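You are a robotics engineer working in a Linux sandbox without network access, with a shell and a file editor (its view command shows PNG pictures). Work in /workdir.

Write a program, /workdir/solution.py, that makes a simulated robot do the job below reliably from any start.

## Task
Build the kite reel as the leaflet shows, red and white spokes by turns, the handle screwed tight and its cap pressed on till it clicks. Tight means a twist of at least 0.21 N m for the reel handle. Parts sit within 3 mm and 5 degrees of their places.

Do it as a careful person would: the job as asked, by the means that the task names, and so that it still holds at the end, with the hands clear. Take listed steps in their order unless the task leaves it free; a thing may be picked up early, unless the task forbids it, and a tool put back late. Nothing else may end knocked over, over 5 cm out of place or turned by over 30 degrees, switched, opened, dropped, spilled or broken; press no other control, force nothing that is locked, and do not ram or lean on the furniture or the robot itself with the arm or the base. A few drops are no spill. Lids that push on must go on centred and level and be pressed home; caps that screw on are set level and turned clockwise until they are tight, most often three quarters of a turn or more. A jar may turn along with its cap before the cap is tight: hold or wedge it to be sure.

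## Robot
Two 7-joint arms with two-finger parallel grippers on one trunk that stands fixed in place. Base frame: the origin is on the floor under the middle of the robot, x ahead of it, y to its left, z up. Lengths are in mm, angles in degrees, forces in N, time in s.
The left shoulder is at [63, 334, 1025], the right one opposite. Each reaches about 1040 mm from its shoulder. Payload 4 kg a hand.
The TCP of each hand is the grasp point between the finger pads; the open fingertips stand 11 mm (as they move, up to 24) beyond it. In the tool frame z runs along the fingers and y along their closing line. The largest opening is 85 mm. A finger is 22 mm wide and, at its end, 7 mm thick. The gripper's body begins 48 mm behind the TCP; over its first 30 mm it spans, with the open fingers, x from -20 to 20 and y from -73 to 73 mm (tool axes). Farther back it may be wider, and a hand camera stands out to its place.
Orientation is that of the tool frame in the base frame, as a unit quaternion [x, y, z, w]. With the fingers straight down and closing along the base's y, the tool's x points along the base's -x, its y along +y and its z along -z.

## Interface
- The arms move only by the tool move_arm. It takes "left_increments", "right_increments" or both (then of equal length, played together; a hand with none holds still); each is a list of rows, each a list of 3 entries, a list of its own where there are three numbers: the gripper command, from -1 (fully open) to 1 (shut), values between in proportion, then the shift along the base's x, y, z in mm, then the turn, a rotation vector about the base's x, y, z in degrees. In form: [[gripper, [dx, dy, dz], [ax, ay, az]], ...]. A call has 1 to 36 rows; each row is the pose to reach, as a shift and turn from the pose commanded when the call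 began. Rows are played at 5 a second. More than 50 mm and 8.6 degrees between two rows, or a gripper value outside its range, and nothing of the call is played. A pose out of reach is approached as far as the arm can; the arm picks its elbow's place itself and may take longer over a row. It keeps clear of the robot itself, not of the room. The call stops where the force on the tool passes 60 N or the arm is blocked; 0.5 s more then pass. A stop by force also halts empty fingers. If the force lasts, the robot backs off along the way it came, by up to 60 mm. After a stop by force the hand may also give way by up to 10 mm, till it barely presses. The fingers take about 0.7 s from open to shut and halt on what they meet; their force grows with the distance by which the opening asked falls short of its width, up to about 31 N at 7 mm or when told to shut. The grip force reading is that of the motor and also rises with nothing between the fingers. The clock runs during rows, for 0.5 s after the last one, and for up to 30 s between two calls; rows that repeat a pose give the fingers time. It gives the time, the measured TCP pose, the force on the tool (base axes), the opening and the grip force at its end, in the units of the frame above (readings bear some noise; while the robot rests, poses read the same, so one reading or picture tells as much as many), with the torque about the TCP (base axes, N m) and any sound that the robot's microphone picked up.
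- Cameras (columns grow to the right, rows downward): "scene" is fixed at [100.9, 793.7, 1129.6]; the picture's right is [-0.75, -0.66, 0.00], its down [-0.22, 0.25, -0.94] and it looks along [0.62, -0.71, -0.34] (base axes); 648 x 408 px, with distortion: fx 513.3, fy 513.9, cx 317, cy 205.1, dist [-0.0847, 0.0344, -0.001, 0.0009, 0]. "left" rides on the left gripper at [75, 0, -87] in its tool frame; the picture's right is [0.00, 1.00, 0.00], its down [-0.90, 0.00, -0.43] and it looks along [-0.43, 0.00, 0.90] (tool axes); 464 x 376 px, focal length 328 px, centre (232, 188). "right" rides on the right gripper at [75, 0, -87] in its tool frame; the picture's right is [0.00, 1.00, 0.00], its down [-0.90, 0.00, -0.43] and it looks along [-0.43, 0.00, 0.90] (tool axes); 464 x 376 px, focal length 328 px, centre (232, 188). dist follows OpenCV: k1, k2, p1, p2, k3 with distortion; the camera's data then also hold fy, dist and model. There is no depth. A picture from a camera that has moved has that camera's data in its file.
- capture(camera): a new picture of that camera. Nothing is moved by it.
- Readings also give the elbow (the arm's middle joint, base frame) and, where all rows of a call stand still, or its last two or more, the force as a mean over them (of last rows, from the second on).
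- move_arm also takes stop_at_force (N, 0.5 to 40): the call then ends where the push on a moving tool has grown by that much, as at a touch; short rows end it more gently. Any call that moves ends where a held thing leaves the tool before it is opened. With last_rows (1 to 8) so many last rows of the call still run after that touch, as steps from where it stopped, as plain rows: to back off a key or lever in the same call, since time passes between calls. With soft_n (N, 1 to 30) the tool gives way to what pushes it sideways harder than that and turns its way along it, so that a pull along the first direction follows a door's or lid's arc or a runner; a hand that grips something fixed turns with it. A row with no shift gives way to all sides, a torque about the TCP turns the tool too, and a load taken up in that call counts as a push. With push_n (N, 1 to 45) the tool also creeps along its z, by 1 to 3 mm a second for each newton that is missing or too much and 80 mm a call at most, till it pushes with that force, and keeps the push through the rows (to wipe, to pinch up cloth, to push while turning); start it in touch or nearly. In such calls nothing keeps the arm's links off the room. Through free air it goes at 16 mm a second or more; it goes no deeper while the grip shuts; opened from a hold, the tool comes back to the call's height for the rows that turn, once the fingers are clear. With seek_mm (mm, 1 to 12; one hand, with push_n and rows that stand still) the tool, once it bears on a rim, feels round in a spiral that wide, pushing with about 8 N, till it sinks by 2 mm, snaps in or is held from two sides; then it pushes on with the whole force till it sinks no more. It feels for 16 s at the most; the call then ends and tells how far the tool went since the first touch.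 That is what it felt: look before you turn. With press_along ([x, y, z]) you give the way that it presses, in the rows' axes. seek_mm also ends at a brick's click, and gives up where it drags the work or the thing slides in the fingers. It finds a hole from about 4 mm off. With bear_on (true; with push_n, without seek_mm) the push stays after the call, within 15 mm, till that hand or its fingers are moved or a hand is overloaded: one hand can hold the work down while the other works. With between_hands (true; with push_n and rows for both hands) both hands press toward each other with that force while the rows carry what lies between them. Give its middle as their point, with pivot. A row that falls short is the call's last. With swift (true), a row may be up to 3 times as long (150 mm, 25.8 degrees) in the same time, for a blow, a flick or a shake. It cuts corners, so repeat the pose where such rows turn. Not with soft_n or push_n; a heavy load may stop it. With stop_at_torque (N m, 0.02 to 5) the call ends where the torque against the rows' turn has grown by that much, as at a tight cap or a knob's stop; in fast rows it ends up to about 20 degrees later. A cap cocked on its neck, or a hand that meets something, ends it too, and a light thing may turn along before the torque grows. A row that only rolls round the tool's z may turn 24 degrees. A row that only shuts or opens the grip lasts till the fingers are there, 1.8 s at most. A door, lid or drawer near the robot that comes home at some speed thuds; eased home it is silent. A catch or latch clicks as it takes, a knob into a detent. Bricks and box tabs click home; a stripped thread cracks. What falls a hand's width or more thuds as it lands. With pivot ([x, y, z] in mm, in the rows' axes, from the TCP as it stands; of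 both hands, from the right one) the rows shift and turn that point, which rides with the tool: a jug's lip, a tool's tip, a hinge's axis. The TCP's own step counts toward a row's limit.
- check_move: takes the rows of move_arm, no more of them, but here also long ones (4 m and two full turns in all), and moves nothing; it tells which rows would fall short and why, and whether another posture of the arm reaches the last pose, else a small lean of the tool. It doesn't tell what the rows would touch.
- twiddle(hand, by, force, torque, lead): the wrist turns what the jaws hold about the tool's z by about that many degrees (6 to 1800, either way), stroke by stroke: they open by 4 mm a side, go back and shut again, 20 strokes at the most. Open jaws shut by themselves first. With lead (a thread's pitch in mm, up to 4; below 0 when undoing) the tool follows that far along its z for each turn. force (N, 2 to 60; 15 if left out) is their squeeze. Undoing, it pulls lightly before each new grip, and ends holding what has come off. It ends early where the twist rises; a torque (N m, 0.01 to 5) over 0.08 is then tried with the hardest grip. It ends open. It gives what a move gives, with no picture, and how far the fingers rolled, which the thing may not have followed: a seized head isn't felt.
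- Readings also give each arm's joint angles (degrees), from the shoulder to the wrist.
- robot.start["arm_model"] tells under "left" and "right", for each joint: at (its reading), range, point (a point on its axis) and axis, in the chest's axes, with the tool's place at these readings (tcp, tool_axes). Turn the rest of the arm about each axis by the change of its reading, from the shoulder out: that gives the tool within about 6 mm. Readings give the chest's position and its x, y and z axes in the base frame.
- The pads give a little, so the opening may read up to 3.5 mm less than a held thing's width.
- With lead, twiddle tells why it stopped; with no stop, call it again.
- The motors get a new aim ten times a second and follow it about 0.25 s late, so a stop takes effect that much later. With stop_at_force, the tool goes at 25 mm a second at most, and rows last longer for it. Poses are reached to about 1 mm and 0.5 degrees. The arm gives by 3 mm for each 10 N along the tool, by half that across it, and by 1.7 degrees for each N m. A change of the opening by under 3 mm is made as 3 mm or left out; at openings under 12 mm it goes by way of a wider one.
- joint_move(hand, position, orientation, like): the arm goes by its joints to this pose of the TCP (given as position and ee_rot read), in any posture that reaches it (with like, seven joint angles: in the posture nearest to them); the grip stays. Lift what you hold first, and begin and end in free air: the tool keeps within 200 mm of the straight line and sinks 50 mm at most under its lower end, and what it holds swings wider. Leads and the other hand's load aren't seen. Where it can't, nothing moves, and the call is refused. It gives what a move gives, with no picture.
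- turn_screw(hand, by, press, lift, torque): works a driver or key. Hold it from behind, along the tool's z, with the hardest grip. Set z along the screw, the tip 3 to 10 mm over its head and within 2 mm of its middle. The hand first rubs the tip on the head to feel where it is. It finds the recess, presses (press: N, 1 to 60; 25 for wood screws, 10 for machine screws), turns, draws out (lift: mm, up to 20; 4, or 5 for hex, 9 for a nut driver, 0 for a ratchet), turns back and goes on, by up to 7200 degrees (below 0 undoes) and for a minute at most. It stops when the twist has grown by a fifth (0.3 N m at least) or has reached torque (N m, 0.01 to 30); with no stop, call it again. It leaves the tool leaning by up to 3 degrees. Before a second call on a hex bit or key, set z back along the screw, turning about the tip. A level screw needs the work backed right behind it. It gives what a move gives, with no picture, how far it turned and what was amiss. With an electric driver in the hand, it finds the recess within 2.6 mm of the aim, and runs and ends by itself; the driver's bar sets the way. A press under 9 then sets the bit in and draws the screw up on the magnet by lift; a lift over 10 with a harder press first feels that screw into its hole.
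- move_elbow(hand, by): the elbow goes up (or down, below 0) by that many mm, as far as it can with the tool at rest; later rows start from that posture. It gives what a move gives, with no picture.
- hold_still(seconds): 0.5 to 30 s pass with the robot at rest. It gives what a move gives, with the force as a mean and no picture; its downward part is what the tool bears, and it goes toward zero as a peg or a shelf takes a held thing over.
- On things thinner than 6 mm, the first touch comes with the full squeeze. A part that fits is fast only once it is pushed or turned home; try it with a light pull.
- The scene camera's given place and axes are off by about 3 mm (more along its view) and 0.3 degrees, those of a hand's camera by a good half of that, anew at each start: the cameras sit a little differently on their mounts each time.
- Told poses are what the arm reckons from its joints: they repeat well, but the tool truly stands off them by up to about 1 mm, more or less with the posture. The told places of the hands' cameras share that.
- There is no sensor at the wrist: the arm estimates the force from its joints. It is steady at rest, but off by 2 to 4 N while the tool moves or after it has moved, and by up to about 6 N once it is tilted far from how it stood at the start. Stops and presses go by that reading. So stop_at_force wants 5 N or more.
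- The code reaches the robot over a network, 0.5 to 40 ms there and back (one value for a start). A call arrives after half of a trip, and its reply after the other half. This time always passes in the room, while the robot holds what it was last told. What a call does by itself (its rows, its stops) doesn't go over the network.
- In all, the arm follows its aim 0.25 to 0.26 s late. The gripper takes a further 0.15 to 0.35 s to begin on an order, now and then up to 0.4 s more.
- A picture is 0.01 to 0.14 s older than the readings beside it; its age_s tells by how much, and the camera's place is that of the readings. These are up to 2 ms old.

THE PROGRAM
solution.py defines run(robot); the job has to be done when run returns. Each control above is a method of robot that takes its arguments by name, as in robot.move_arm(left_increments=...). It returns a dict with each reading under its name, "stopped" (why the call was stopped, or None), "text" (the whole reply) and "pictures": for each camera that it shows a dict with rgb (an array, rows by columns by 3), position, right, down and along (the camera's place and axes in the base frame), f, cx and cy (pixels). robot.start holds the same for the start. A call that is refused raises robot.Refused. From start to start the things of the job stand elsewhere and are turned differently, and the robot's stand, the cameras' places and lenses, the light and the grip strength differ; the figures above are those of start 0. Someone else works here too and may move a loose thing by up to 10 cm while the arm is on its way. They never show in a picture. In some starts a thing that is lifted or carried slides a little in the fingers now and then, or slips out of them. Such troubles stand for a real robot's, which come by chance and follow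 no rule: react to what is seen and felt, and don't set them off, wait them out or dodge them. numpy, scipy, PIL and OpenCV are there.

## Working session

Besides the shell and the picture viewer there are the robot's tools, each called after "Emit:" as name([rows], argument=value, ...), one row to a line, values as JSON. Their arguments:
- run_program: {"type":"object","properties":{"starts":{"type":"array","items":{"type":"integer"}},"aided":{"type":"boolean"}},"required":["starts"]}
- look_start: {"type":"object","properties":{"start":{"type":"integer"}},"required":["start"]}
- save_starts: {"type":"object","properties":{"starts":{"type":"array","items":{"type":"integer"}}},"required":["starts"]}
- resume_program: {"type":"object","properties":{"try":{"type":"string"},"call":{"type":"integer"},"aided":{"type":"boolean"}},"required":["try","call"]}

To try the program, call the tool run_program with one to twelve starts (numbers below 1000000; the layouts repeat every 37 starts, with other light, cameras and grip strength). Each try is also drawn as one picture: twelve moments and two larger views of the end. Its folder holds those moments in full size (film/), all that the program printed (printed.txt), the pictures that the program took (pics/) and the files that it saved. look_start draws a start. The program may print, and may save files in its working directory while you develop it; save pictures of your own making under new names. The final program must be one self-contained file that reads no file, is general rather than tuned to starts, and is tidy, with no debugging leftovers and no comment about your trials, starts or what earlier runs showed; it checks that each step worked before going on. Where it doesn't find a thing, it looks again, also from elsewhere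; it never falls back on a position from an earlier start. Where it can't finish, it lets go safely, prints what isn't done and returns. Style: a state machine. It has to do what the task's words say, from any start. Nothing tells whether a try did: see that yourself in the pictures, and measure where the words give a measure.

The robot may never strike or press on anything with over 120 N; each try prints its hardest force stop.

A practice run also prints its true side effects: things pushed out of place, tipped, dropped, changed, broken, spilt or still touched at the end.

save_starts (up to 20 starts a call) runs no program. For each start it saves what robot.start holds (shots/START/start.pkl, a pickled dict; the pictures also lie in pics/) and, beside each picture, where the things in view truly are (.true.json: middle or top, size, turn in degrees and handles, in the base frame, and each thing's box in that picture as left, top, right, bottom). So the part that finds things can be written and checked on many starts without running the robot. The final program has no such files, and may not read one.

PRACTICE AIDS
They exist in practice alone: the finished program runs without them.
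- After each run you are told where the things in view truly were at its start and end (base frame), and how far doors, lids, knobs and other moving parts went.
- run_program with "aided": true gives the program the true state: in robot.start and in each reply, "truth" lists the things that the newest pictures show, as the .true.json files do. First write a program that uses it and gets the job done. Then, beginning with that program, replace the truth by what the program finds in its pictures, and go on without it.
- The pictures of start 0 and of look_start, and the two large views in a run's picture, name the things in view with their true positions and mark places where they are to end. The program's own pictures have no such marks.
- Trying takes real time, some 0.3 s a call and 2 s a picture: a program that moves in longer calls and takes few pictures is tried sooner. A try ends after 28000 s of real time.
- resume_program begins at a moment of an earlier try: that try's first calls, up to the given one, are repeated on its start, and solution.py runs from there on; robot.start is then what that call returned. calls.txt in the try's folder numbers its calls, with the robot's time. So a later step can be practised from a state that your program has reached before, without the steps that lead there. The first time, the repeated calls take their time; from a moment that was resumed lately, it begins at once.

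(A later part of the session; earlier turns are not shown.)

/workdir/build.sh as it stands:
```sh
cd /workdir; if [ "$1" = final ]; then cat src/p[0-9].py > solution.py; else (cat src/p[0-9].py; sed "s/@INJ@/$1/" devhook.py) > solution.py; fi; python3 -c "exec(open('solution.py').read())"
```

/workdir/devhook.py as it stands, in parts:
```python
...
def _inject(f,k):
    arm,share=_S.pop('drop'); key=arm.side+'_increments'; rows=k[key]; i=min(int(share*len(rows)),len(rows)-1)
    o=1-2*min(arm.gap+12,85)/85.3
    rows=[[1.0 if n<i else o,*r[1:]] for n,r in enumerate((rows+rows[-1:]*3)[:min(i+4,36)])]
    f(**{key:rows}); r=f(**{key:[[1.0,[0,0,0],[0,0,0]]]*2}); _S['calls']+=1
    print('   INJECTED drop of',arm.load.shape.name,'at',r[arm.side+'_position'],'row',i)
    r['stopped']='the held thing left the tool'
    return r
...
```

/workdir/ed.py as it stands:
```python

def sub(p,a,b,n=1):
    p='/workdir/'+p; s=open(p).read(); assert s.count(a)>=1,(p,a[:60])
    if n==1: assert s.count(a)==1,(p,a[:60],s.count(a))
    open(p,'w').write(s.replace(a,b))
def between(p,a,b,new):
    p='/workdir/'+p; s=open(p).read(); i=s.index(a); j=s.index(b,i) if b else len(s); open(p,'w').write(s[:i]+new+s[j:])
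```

Emit:
run_program(starts=[200,201,202,203,204,205,206,207,208,209,210,211], aided=true)

```text
start 200: the program ran to its end; ended at 283 s after 144 calls; force stops 0; side effects: none; picture: runs/037_start200/film.png
truly, at the start (base frame, mm): reel disc with axle middle [683.0, 228.0, 813.0], turned -95.0 degrees; reel hub middle [696.0, 664.0, 767.0], turned 91.0 degrees; drilled reel disc middle [619.0, 5.0, 757.0], turned -173.0 degrees; ball bearing middle [593.0, 447.0, 748.0], turned 29.0 degrees; brass collar middle [588.0, 493.0, 750.0], turned 130.0 degrees; red spoke middle [662.0, 588.0, 787.0], turned -89.0 degrees; white spoke middle [663.0, 540.0, 787.0], turned -89.0 degrees; red spoke middle [664.0, 396.0, 787.0], turned -89.0 degrees; white spoke middle [663.0, 492.0, 787.0], turned -89.0 degrees; red spoke middle [664.0, 444.0, 787.0], turned -89.0 degrees; white spoke middle [665.0, 348.0, 787.0], turned -89.0 degrees; reel handle middle [751.0, -13.0, 760.0], turned -112.0 degrees; handle cap middle [594.0, -142.0, 752.0], turned -123.0 degrees
truly, at the end (base frame, mm): reel disc with axle middle [683.0, 228.0, 813.0], turned -95.0 degrees; reel hub middle [696.0, 664.0, 767.0], turned 91.0 degrees; drilled reel disc middle [619.0, 5.0, 757.0], turned -173.0 degrees; ball bearing middle [593.0, 447.0, 748.0], turned 29.0 degrees; brass collar middle [588.0, 493.0, 750.0], turned 130.0 degrees; red spoke middle [629.0, 524.0, 753.0], turned -168.0 degrees; white spoke middle [673.0, 501.0, 763.0], turned -167.0 degrees; red spoke middle [749.0, 403.0, 753.0], turned 162.0 degrees; white spoke middle [654.0, 377.0, 763.0], turned 177.0 degrees; red spoke middle [615.0, 424.0, 756.0], turned -48.0 degrees;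 white spoke middle [716.0, 270.0, 768.0], turned -135.0 degrees; reel handle middle [733.0, -6.0, 760.0], turned 160.0 degrees; handle cap middle [594.0, -142.0, 752.0], turned -123.0 degrees
truly, parts that move: meter cupboard door turns from 0 (shut) to 105 (open) degrees: 0 at the start, 0 to 0 on the way, 0 at the end
6 drops; seen 6

start 201: the program ran to its end; ended at 284 s after 144 calls; force stops 0; side effects: none; picture: runs/037_start201/film.png
truly, at the start (base frame, mm): reel disc with axle middle [638.0, 170.0, 813.0], turned -90.0 degrees; reel hub middle [525.0, 318.0, 776.0], turned 83.0 degrees; drilled reel disc middle [596.0, -84.0, 757.0], turned -13.0 degrees; ball bearing middle [605.0, 424.0, 748.0], turned -79.0 degrees; brass collar middle [589.0, 470.0, 750.0], turned 87.0 degrees; red spoke middle [653.0, 545.0, 787.0], turned -90.0 degrees; white spoke middle [653.0, 497.0, 787.0], turned -90.0 degrees; red spoke middle [653.0, 353.0, 787.0], turned -90.0 degrees; white spoke middle [653.0, 449.0, 787.0], turned -90.0 degrees; red spoke middle [653.0, 401.0, 787.0], turned -90.0 degrees; white spoke middle [653.0, 305.0, 787.0], turned -90.0 degrees; reel handle middle [658.0, -326.0, 751.0], turned 93.0 degrees; handle cap middle [603.0, -226.0, 752.0], turned -156.0 degrees; reel parts board middle [688.0, 170.0, 745.0], turned -90.0 degrees
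truly, at the end (base frame, mm): reel disc with axle middle [638.0, 170.0, 813.0], turned -90.0 degrees; reel hub middle [525.0, 318.0, 776.0], turned 83.0 degrees; drilled reel disc middle [596.0, -84.0, 757.0], turned -13.0 degrees; ball bearing middle [605.0, 424.0, 748.0], turned -79.0 degrees; brass collar middle [589.0, 470.0, 750.0], turned 87.0 degrees; red spoke middle [625.0, 468.0, 753.0], turned 178.0 degrees; white spoke middle [697.0, 382.0, 753.0], turned -179.0 degrees; red spoke middle [653.0, 353.0, 787.0], turned -91.0 degrees; white spoke middle [618.0, 284.0, 760.0], turned -159.0 degrees; red spoke middle [697.0, 273.0, 753.0], turned -173.0 degrees; white spoke middle [655.0, 295.0, 788.0], turned -91.0 degrees; reel handle middle [658.0, -326.0, 751.0], turned 93.0 degrees; handle cap middle [603.0, -226.0, 752.0], turned -156.0 degrees
truly, parts that move: meter cupboard door turns from 0 (shut) to 105 (open) degrees: 0 at the start, 0 to 0 on the way, 0 at the end
6 drops; seen 6

start 202: the program ran to its end; ended at 273 s after 145 calls; force stops 0; side effects: none; picture: runs/037_start202/film.png
truly, at the start (base frame, mm): reel disc with axle middle [638.0, 120.0, 813.0], turned -90.0 degrees; reel hub middle [719.0, 411.0, 776.0], turned -154.0 degrees; drilled reel disc middle [633.0, -85.0, 757.0], turned -73.0 degrees; ball bearing middle [543.0, 388.0, 748.0], turned -117.0 degrees; brass collar middle [610.0, 389.0, 750.0], turned -180.0 degrees; red spoke middle [653.0, 495.0, 787.0], turned -90.0 degrees; white spoke middle [653.0, 447.0, 787.0], turned -90.0 degrees; red spoke middle [653.0, 303.0, 787.0], turned -90.0 degrees; white spoke middle [653.0, 399.0, 787.0], turned -90.0 degrees; red spoke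 middle [653.0, 351.0, 787.0], turned -90.0 degrees; white spoke middle [653.0, 255.0, 787.0], turned -90.0 degrees; reel handle middle [671.0, -250.0, 760.0], turned -1.0 degrees; handle cap middle [608.0, -289.0, 752.0], turned -78.0 degrees
truly, at the end (base frame, mm): reel disc with axle middle [638.0, 120.0, 813.0], turned -90.0 degrees; reel hub middle [719.0, 411.0, 776.0], turned -154.0 degrees; drilled reel disc middle [633.0, -85.0, 757.0], turned -73.0 degrees; ball bearing middle [543.0, 388.0, 748.0], turned -117.0 degrees; brass collar middle [610.0, 388.0, 750.0], turned 180.0 degrees; red spoke middle [572.0, 411.0, 753.0], turned -172.0 degrees; white spoke middle [653.0, 446.0, 787.0], turned -91.0 degrees; red spoke middle [653.0, 303.0, 787.0], turned -90.0 degrees; white spoke middle [591.0, 286.0, 753.0], turned -53.0 degrees; red spoke middle [724.0, 300.0, 753.0], turned -139.0 degrees; white spoke middle [1055.0, 281.0, 744.0], turned 7.0 degrees; reel handle middle [671.0, -234.0, 760.0], turned 88.0 degrees; handle cap middle [608.0, -289.0, 752.0], turned -78.0 degrees
truly, parts that move: meter cupboard door turns from 0 (shut) to 105 (open) degrees: 0 at the start, 0 to 0 on the way, 0 at the end
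6 drops; seen 6

start 203: the program ran to its end; ended at 231 s after 122 calls; force stops 0; side effects: none; picture: runs/037_start203/film.png
truly, at the start (base frame, mm): reel disc with axle middle [638.0, 70.0, 813.0], turned -90.0 degrees; reel hub middle [579.0, 260.0, 776.0], turned -49.0 degrees; drilled reel disc middle [684.0, -124.0, 757.0], turned -87.0 degrees; ball bearing middle [550.0, 346.0, 748.0], turned -62.0 degrees; brass collar middle [617.0, 335.0, 750.0], turned -157.0 degrees; red spoke middle [653.0, 445.0, 787.0], turned -90.0 degrees; white spoke middle [653.0, 397.0, 787.0], turned -90.0 degrees; red spoke middle [653.0, 253.0, 787.0], turned -90.0 degrees; white spoke middle [653.0, 349.0, 787.0], turned -90.0 degrees; red spoke middle [653.0, 301.0, 787.0], turned -90.0 degrees; white spoke middle [653.0, 205.0, 787.0], turned -90.0 degrees; reel handle middle [582.0, -372.0, 758.0], turned -90.0 degrees; handle cap middle [532.0, -260.0, 752.0], turned 82.0 degrees; reel parts board middle [688.0, 70.0, 745.0], turned -90.0 degrees
truly, at the end (base frame, mm): reel disc with axle middle [638.0, 70.0, 813.0], turned -90.0 degrees; reel hub middle [578.0, 260.0, 776.0], turned -48.0 degrees; drilled reel disc middle [684.0, -124.0, 757.0], turned -87.0 degrees; ball bearing middle [550.0, 346.0, 748.0], turned -62.0 degrees; brass collar middle [617.0, 335.0, 750.0], turned -157.0 degrees; red spoke middle [759.0, 398.0, 753.0], turned -119.0 degrees; white spoke middle [653.0, 397.0, 787.0], turned -90.0 degrees; red spoke middle [741.0, 224.0, 753.0], turned -172.0 degrees; white spoke middle [653.0, 349.0, 787.0], turned -90.0 degrees; red spoke middle [653.0, 301.0, 787.0], turned -90.0 degrees; white spoke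 middle [610.0, 231.0, 753.0], turned -174.0 degrees; reel handle middle [586.0, -372.0, 757.0], turned -37.0 degrees; handle cap middle [532.0, -260.0, 752.0], turned 82.0 degrees
truly, parts that move: meter cupboard door turns from 0 (shut) to 105 (open) degrees: 0 at the start, 0 to 0 on the way, 0 at the end
skip Fault('the white spoke was not where it had been seen')
skip TypeError("'NoneType' object is not subscriptable")
skip TypeError("'NoneType' object is not subscriptable")
3 drops; seen 6

start 204: the program ran to its end; ended at 276 s after 144 calls; force stops 0; side effects: none; picture: runs/037_start204/film.png
truly, at the start (base frame, mm): reel disc with axle middle [644.0, 121.0, 813.0], turned -90.0 degrees; reel hub middle [507.0, 61.0, 767.0], turned -167.0 degrees; drilled reel disc middle [737.0, -111.0, 757.0], turned -166.0 degrees; ball bearing middle [574.0, 361.0, 748.0], turned -90.0 degrees; brass collar middle [594.0, 414.0, 750.0], turned -93.0 degrees; red spoke middle [659.0, 496.0, 787.0], turned -90.0 degrees; white spoke middle [659.0, 448.0, 787.0], turned -90.0 degrees; red spoke middle [659.0, 304.0, 787.0], turned -90.0 degrees; white spoke middle [659.0, 400.0, 787.0], turned -90.0 degrees; red spoke middle [659.0, 352.0, 787.0], turned -90.0 degrees; white spoke middle [659.0, 256.0, 787.0], turned -90.0 degrees; reel handle middle [724.0, -292.0, 760.0], turned -145.0 degrees; handle cap middle [608.0, -282.0, 752.0], turned -128.0 degrees; reel parts board middle [694.0, 121.0, 745.0], turned -90.0 degrees
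truly, at the end (base frame, mm): reel disc with axle middle [644.0, 121.0, 813.0], turned -90.0 degrees; reel hub middle [507.0, 61.0, 767.0], turned -167.0 degrees; drilled reel disc middle [737.0, -111.0, 757.0], turned -166.0 degrees; ball bearing middle [574.0, 361.0, 748.0], turned -90.0 degrees; brass collar middle [594.0, 414.0, 750.0], turned -93.0 degrees; red spoke middle [622.0, 495.0, 786.0], turned -95.0 degrees; white spoke middle [706.0, 361.0, 753.0], turned -175.0 degrees; red spoke middle [1073.0, 275.0, 744.0], turned 5.0 degrees; white spoke middle [597.0, 349.0, 753.0], turned 177.0 degrees; red spoke middle [749.0, 391.0, 753.0], turned 49.0 degrees; white spoke middle [920.0, 229.0, 744.0], turned 174.0 degrees; reel handle middle [715.0, -279.0, 760.0], turned 126.0 degrees; handle cap middle [608.0, -282.0, 752.0], turned -128.0 degrees
truly, parts that move: meter cupboard door turns from 0 (shut) to 105 (open) degrees: 0 at the start, 0 to 0 on the way, 0 at the end
6 drops; seen 6

start 205: the program ran to its end; ended at 275 s after 143 calls; force stops 0; side effects: none; picture: runs/037_start205/film.png
truly, at the start (base frame, mm): reel disc with axle middle [638.0, 130.0, 813.0], turned -176.0 degrees; reel hub middle [514.0, 150.0, 776.0], turned 147.0 degrees; drilled reel disc middle [748.0, -121.0, 757.0], turned -58.0 degrees; ball bearing middle [558.0, 350.0, 748.0], turned -89.0 degrees; brass collar middle [557.0, 425.0, 750.0], turned -89.0 degrees; red spoke middle [641.0, 487.0, 787.0], turned -89.0 degrees; white spoke middle [642.0, 439.0, 787.0], turned -89.0 degrees; red spoke middle [644.0, 295.0, 787.0], turned -89.0 degrees; white spoke middle [642.0, 391.0, 787.0], turned -89.0 degrees; red spoke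 middle [643.0, 343.0, 787.0], turned -89.0 degrees; white spoke middle [645.0, 247.0, 787.0], turned -89.0 degrees; reel handle middle [676.0, -314.0, 760.0], turned 81.0 degrees; handle cap middle [584.0, -143.0, 752.0], turned -11.0 degrees; reel parts board middle [682.0, 112.0, 745.0], turned -89.0 degrees
truly, at the end (base frame, mm): reel disc with axle middle [638.0, 130.0, 813.0], turned -176.0 degrees; reel hub middle [514.0, 150.0, 776.0], turned 147.0 degrees; drilled reel disc middle [748.0, -121.0, 757.0], turned -58.0 degrees; ball bearing middle [558.0, 350.0, 748.0], turned -89.0 degrees; brass collar middle [557.0, 425.0, 750.0], turned -89.0 degrees; red spoke middle [611.0, 367.0, 753.0], turned -167.0 degrees; white spoke middle [789.0, 174.0, 753.0], turned -62.0 degrees; red spoke middle [731.0, 151.0, 753.0], turned 10.0 degrees; white spoke middle [636.0, 342.0, 763.0], turned 168.0 degrees; red spoke middle [549.0, 341.0, 762.0], turned -86.0 degrees; white spoke middle [645.0, 246.0, 787.0], turned -89.0 degrees; reel handle middle [678.0, -310.0, 760.0], turned 61.0 degrees; handle cap middle [584.0, -143.0, 752.0], turned -11.0 degrees
truly, parts that move: meter cupboard door turns from 0 (shut) to 105 (open) degrees: 0 at the start, 0 to 0 on the way, 0 at the end
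skip Fault('the white spoke is not between the fingers')
5 drops; seen 6

start 206: the program ran to its end; ended at 283 s after 146 calls; force stops 0; side effects: none; picture: runs/037_start206/film.png
truly, at the start (base frame, mm): reel disc with axle middle [643.0, 163.0, 813.0], turned -91.0 degrees; reel hub middle [732.0, 489.0, 776.0], turned 110.0 degrees; drilled reel disc middle [635.0, -42.0, 757.0], turned -74.0 degrees; ball bearing middle [566.0, 413.0, 748.0], turned -41.0 degrees; brass collar middle [554.0, 467.0, 750.0], turned 76.0 degrees; red spoke middle [662.0, 537.0, 787.0], turned -91.0 degrees; white spoke middle [661.0, 489.0, 787.0], turned -91.0 degrees; red spoke middle [660.0, 345.0, 787.0], turned -91.0 degrees; white spoke middle [661.0, 441.0, 787.0], turned -91.0 degrees; red spoke middle [660.0, 393.0, 787.0], turned -91.0 degrees; white spoke middle [659.0, 297.0, 787.0], turned -91.0 degrees; reel handle middle [598.0, -253.0, 760.0], turned -170.0 degrees; handle cap middle [543.0, -193.0, 752.0], turned -96.0 degrees
truly, at the end (base frame, mm): reel disc with axle middle [643.0, 163.0, 813.0], turned -91.0 degrees; reel hub middle [732.0, 489.0, 776.0], turned 110.0 degrees; drilled reel disc middle [635.0, -42.0, 757.0], turned -74.0 degrees; ball bearing middle [566.0, 413.0, 748.0], turned -41.0 degrees; brass collar middle [554.0, 467.0, 750.0], turned 76.0 degrees; red spoke middle [592.0, 519.0, 753.0], turned -66.0 degrees; white spoke middle [702.0, 264.0, 753.0], turned -147.0 degrees; red spoke middle [839.0, 415.0, 753.0], turned 40.0 degrees; white spoke middle [632.0, 276.0, 760.0], turned -125.0 degrees; red spoke middle [539.0, 358.0, 753.0], turned 160.0 degrees; white spoke middle [908.0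, 230.0, 744.0], turned 178.0 degrees; reel handle middle [593.0, -245.0, 760.0], turned 123.0 degrees; handle cap middle [543.0, -193.0, 752.0], turned -96.0 degrees
truly, parts that move: meter cupboard door turns from 0 (shut) to 105 (open) degrees: 0 at the start, 0 to 0 on the way, 0 at the end
6 drops; seen 6

start 207: the program ran to its end; ended at 279 s after 145 calls; force stops 0; side effects: none; picture: runs/037_start207/film.png
truly, at the start (base frame, mm): reel disc with axle middle [707.0, 136.0, 813.0], turned 87.0 degrees; reel hub middle [579.0, 65.0, 776.0], turned 50.0 degrees; drilled reel disc middle [624.0, -78.0, 757.0], turned -20.0 degrees; ball bearing middle [549.0, 350.0, 748.0], turned -136.0 degrees; brass collar middle [528.0, 397.0, 750.0], turned -100.0 degrees; red spoke middle [653.0, 495.0, 787.0], turned -90.0 degrees; white spoke middle [653.0, 447.0, 787.0], turned -90.0 degrees; red spoke middle [653.0, 303.0, 787.0], turned -90.0 degrees; white spoke middle [653.0, 399.0, 787.0], turned -90.0 degrees; red spoke middle [653.0, 351.0, 787.0], turned -90.0 degrees; white spoke middle [653.0, 255.0, 787.0], turned -90.0 degrees; reel handle middle [657.0, -249.0, 760.0], turned 86.0 degrees; handle cap middle [538.0, -269.0, 752.0], turned 87.0 degrees
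truly, at the end (base frame, mm): reel disc with axle middle [707.0, 136.0, 813.0], turned 87.0 degrees; reel hub middle [579.0, 65.0, 776.0], turned 50.0 degrees; drilled reel disc middle [624.0, -78.0, 757.0], turned -20.0 degrees; ball bearing middle [549.0, 350.0, 748.0], turned -136.0 degrees; brass collar middle [528.0, 397.0, 750.0], turned -99.0 degrees; red spoke middle [547.0, 416.0, 753.0], turned 1.0 degrees; white spoke middle [680.0, 310.0, 753.0], turned 3.0 degrees; red spoke middle [732.0, 316.0, 753.0], turned -91.0 degrees; white spoke middle [639.0, 307.0, 763.0], turned -6.0 degrees; red spoke middle [613.0, 278.0, 753.0], turned -172.0 degrees; white spoke middle [654.0, 255.0, 787.0], turned -89.0 degrees; reel handle middle [640.0, -248.0, 760.0], turned 175.0 degrees; handle cap middle [538.0, -269.0, 752.0], turned 87.0 degrees
truly, parts that move: meter cupboard door turns from 0 (shut) to 105 (open) degrees: 0 at the start, 0 to 0 on the way, 0 at the end
6 drops; seen 6

start 208: the program ran to its end; ended at 280 s after 143 calls; force stops 0; side effects: none; picture: runs/037_start208/film.png
truly, at the start (base frame, mm): reel disc with axle middle [651.0, 222.0, 813.0], turned -14.0 degrees; reel hub middle [611.0, 541.0, 776.0], turned 34.0 degrees; drilled reel disc middle [673.0, 3.0, 757.0], turned 90.0 degrees; ball bearing middle [532.0, 463.0, 748.0], turned -130.0 degrees; brass collar middle [568.0, 535.0, 750.0], turned -90.0 degrees; red spoke middle [653.0, 595.0, 787.0], turned -90.0 degrees; white spoke middle [653.0, 547.0, 787.0], turned -90.0 degrees; red spoke middle [653.0, 403.0, 787.0], turned -90.0 degrees; white spoke middle [653.0, 499.0, 787.0], turned -90.0 degrees; red spoke middle [653.0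, 451.0, 787.0], turned -90.0 degrees; white spoke middle [653.0, 355.0, 787.0], turned -90.0 degrees; reel handle middle [632.0, -226.0, 750.0], turned -88.0 degrees; handle cap middle [553.0, -158.0, 752.0], turned -157.0 degrees
truly, at the end (base frame, mm): reel disc with axle middle [651.0, 222.0, 813.0], turned -14.0 degrees; reel hub middle [611.0, 541.0, 776.0], turned 34.0 degrees; drilled reel disc middle [673.0, 3.0, 757.0], turned 90.0 degrees; ball bearing middle [532.0, 463.0, 748.0], turned -130.0 degrees; brass collar middle [568.0, 535.0, 750.0], turned -90.0 degrees; red spoke middle [574.0, 404.0, 753.0], turned -165.0 degrees; white spoke middle [705.0, 398.0, 753.0], turned -179.0 degrees; red spoke middle [740.0, 376.0, 753.0], turned 33.0 degrees; white spoke middle [599.0, 441.0, 753.0], turned -170.0 degrees; red spoke middle [521.0, 336.0, 753.0], turned -2.0 degrees; white spoke middle [741.0, 322.0, 753.0], turned -151.0 degrees; reel handle middle [632.0, -226.0, 750.0], turned -88.0 degrees; handle cap middle [553.0, -158.0, 752.0], turned -157.0 degrees
truly, parts that move: meter cupboard door turns from 0 (shut) to 105 (open) degrees: 0 at the start, 0 to 0 on the way, 0 at the end
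6 drops; seen 6

start 209: the program ran to its end; ended at 226 s after 120 calls; force stops 0; side effects: none; picture: runs/037_start209/film.png
truly, at the start (base frame, mm): reel disc with axle middle [636.0, 63.0, 813.0], turned -90.0 degrees; reel hub middle [564.0, 204.0, 776.0], turned 119.0 degrees; drilled reel disc middle [631.0, -142.0, 757.0], turned -73.0 degrees; ball bearing middle [532.0, 311.0, 748.0], turned 44.0 degrees; brass collar middle [609.0, 351.0, 750.0], turned -72.0 degrees; red spoke middle [652.0, 438.0, 787.0], turned -90.0 degrees; white spoke middle [652.0, 390.0, 787.0], turned -90.0 degrees; red spoke middle [652.0, 246.0, 787.0], turned -90.0 degrees; white spoke middle [652.0, 342.0, 787.0], turned -90.0 degrees; red spoke middle [652.0, 294.0, 787.0], turned -90.0 degrees; white spoke middle [652.0, 198.0, 787.0], turned -90.0 degrees; reel handle middle [736.0, -308.0, 760.0], turned -101.0 degrees; handle cap middle [538.0, -332.0, 752.0], turned -145.0 degrees; reel parts board middle [686.0, 63.0, 745.0], turned -90.0 degrees
truly, at the end (base frame, mm): reel disc with axle middle [636.0, 63.0, 813.0], turned -90.0 degrees; reel hub middle [564.0, 204.0, 776.0], turned 119.0 degrees; drilled reel disc middle [631.0, -142.0, 757.0], turned -73.0 degrees; ball bearing middle [532.0, 311.0, 748.0], turned 44.0 degrees; brass collar middle [609.0, 351.0, 750.0], turned -72.0 degrees; red spoke middle [652.0, 438.0, 787.0], turned -90.0 degrees; white spoke middle [652.0, 390.0, 787.0], turned -90.0 degrees; red spoke middle [681.0, 252.0, 760.0], turned -110.0 degrees; white spoke middle [729.0, 317.0, 753.0], turned -112.0 degrees; red spoke middle [653.0, 284.0, 788.0], turned -91.0 degrees; white spoke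 middle [842.0, 73.0, 753.0], turned -51.0 degrees; reel handle middle [719.0, -306.0, 760.0], turned 173.0 degrees; handle cap middle [538.0, -332.0, 752.0], turned -145.0 degrees
truly, parts that move: meter cupboard door turns from 0 (shut) to 105 (open) degrees: 0 at the start, 0 to 0 on the way, 0 at the end
skip Fault('the red spoke was not where it had been seen')
skip TypeError("'NoneType' object is not subscriptable")
skip Fault('the white spoke was not where it had been seen')
skip Fault('the white spoke was not where it had been seen')
2 drops; seen 6

start 210: the program ran to its end; ended at 287 s after 143 calls; force stops 0; side effects: none; picture: runs/037_start210/film.png
truly, at the start (base frame, mm): reel disc with axle middle [698.0, 175.0, 813.0], turned 93.0 degrees; reel hub middle [747.0, 558.0, 776.0], turned 180.0 degrees; drilled reel disc middle [594.0, -47.0, 757.0], turned 10.0 degrees; ball bearing middle [546.0, 453.0, 748.0], turned -98.0 degrees; brass collar middle [595.0, 448.0, 750.0], turned 58.0 degrees; red spoke middle [656.0, 536.0, 787.0], turned -90.0 degrees; white spoke middle [655.0, 488.0, 787.0], turned -90.0 degrees; red spoke middle [655.0, 344.0, 787.0], turned -90.0 degrees; white spoke middle [655.0, 440.0, 787.0], turned -90.0 degrees; red spoke middle [655.0, 392.0, 787.0], turned -90.0 degrees; white spoke middle [654.0, 296.0, 787.0], turned -90.0 degrees; reel handle middle [728.0, -230.0, 760.0], turned 76.0 degrees; handle cap middle [612.0, -243.0, 752.0], turned 127.0 degrees
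truly, at the end (base frame, mm): reel disc with axle middle [698.0, 175.0, 813.0], turned 93.0 degrees; reel hub middle [747.0, 558.0, 776.0], turned 180.0 degrees; drilled reel disc middle [594.0, -47.0, 757.0], turned 10.0 degrees; ball bearing middle [546.0, 453.0, 748.0], turned -98.0 degrees; brass collar middle [595.0, 448.0, 750.0], turned 58.0 degrees; red spoke middle [609.0, 429.0, 753.0], turned -22.0 degrees; white spoke middle [733.0, 430.0, 753.0], turned -140.0 degrees; red spoke middle [826.0, 417.0, 753.0], turned 65.0 degrees; white spoke middle [631.0, 267.0, 753.0], turned 89.0 degrees; red spoke middle [730.0, 288.0, 753.0], turned -150.0 degrees; white spoke middle [736.0, 165.0, 768.0], turned -120.0 degrees; reel handle middle [711.0, -226.0, 760.0], turned 165.0 degrees; handle cap middle [612.0, -243.0, 752.0], turned 127.0 degrees
truly, parts that move: meter cupboard door turns from 0 (shut) to 105 (open) degrees: 0 at the start, 0 to 0 on the way, 0 at the end
6 drops; seen 6

start 211: the program ran to its end; ended at 274 s after 145 calls; force stops 0; side effects: none; picture: runs/037_start211/film.png
truly, at the start (base frame, mm): reel disc with axle middle [638.0, 70.0, 813.0], turned -90.0 degrees; reel hub middle [742.0, 379.0, 776.0], turned 25.0 degrees; drilled reel disc middle [591.0, -168.0, 757.0], turned -91.0 degrees; ball bearing middle [561.0, 298.0, 748.0], turned 100.0 degrees; brass collar middle [538.0, 357.0, 750.0], turned -56.0 degrees; red spoke middle [653.0, 445.0, 787.0], turned -90.0 degrees; white spoke middle [653.0, 397.0, 787.0], turned -90.0 degrees; red spoke middle [653.0, 253.0, 787.0], turned -90.0 degrees; white spoke middle [653.0, 349.0, 787.0], turned -90.0 degrees; red spoke middle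 [653.0, 301.0, 787.0], turned -90.0 degrees; white spoke middle [653.0, 205.0, 787.0], turned -90.0 degrees; reel handle middle [649.0, -304.0, 760.0], turned -123.0 degrees; handle cap middle [570.0, -357.0, 752.0], turned 168.0 degrees; reel parts board middle [688.0, 70.0, 745.0], turned -90.0 degrees
truly, at the end (base frame, mm): reel disc with axle middle [638.0, 70.0, 813.0], turned -90.0 degrees; reel hub middle [742.0, 379.0, 776.0], turned 25.0 degrees; drilled reel disc middle [591.0, -168.0, 757.0], turned -91.0 degrees; ball bearing middle [561.0, 298.0, 748.0], turned 100.0 degrees; brass collar middle [538.0, 357.0, 750.0], turned -56.0 degrees; red spoke middle [589.0, 328.0, 753.0], turned -6.0 degrees; white spoke middle [718.0, 361.0, 753.0], turned -127.0 degrees; red spoke middle [653.0, 253.0, 787.0], turned -113.0 degrees; white spoke middle [627.0, 258.0, 753.0], turned -178.0 degrees; red spoke middle [563.0, 208.0, 753.0], turned 167.0 degrees; white spoke middle [668.0, 159.0, 786.0], turned -90.0 degrees
truly, parts that move: meter cupboard door turns from 0 (shut) to 105 (open) degrees: 0 at the start, 0 to 0 on the way, 0 at the end
6 drops; seen 6
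```

```bash
cd /workdir && python3 - <<'E'
from ed import *
sub('devhook.py',"i=min(int(share*len(rows)),len(rows)-1)","i=min(1+int(share*min(len(rows),15)),len(rows)-1)")
E
sh build.sh "spoke=(0.35,3),hub=(0.4,1),bearing=(0.4,1),collar=(0.4,1),cap=(0.5,1),handle=(0.25,1),disc=(0.3,1)"
```

```text
(no output)
```

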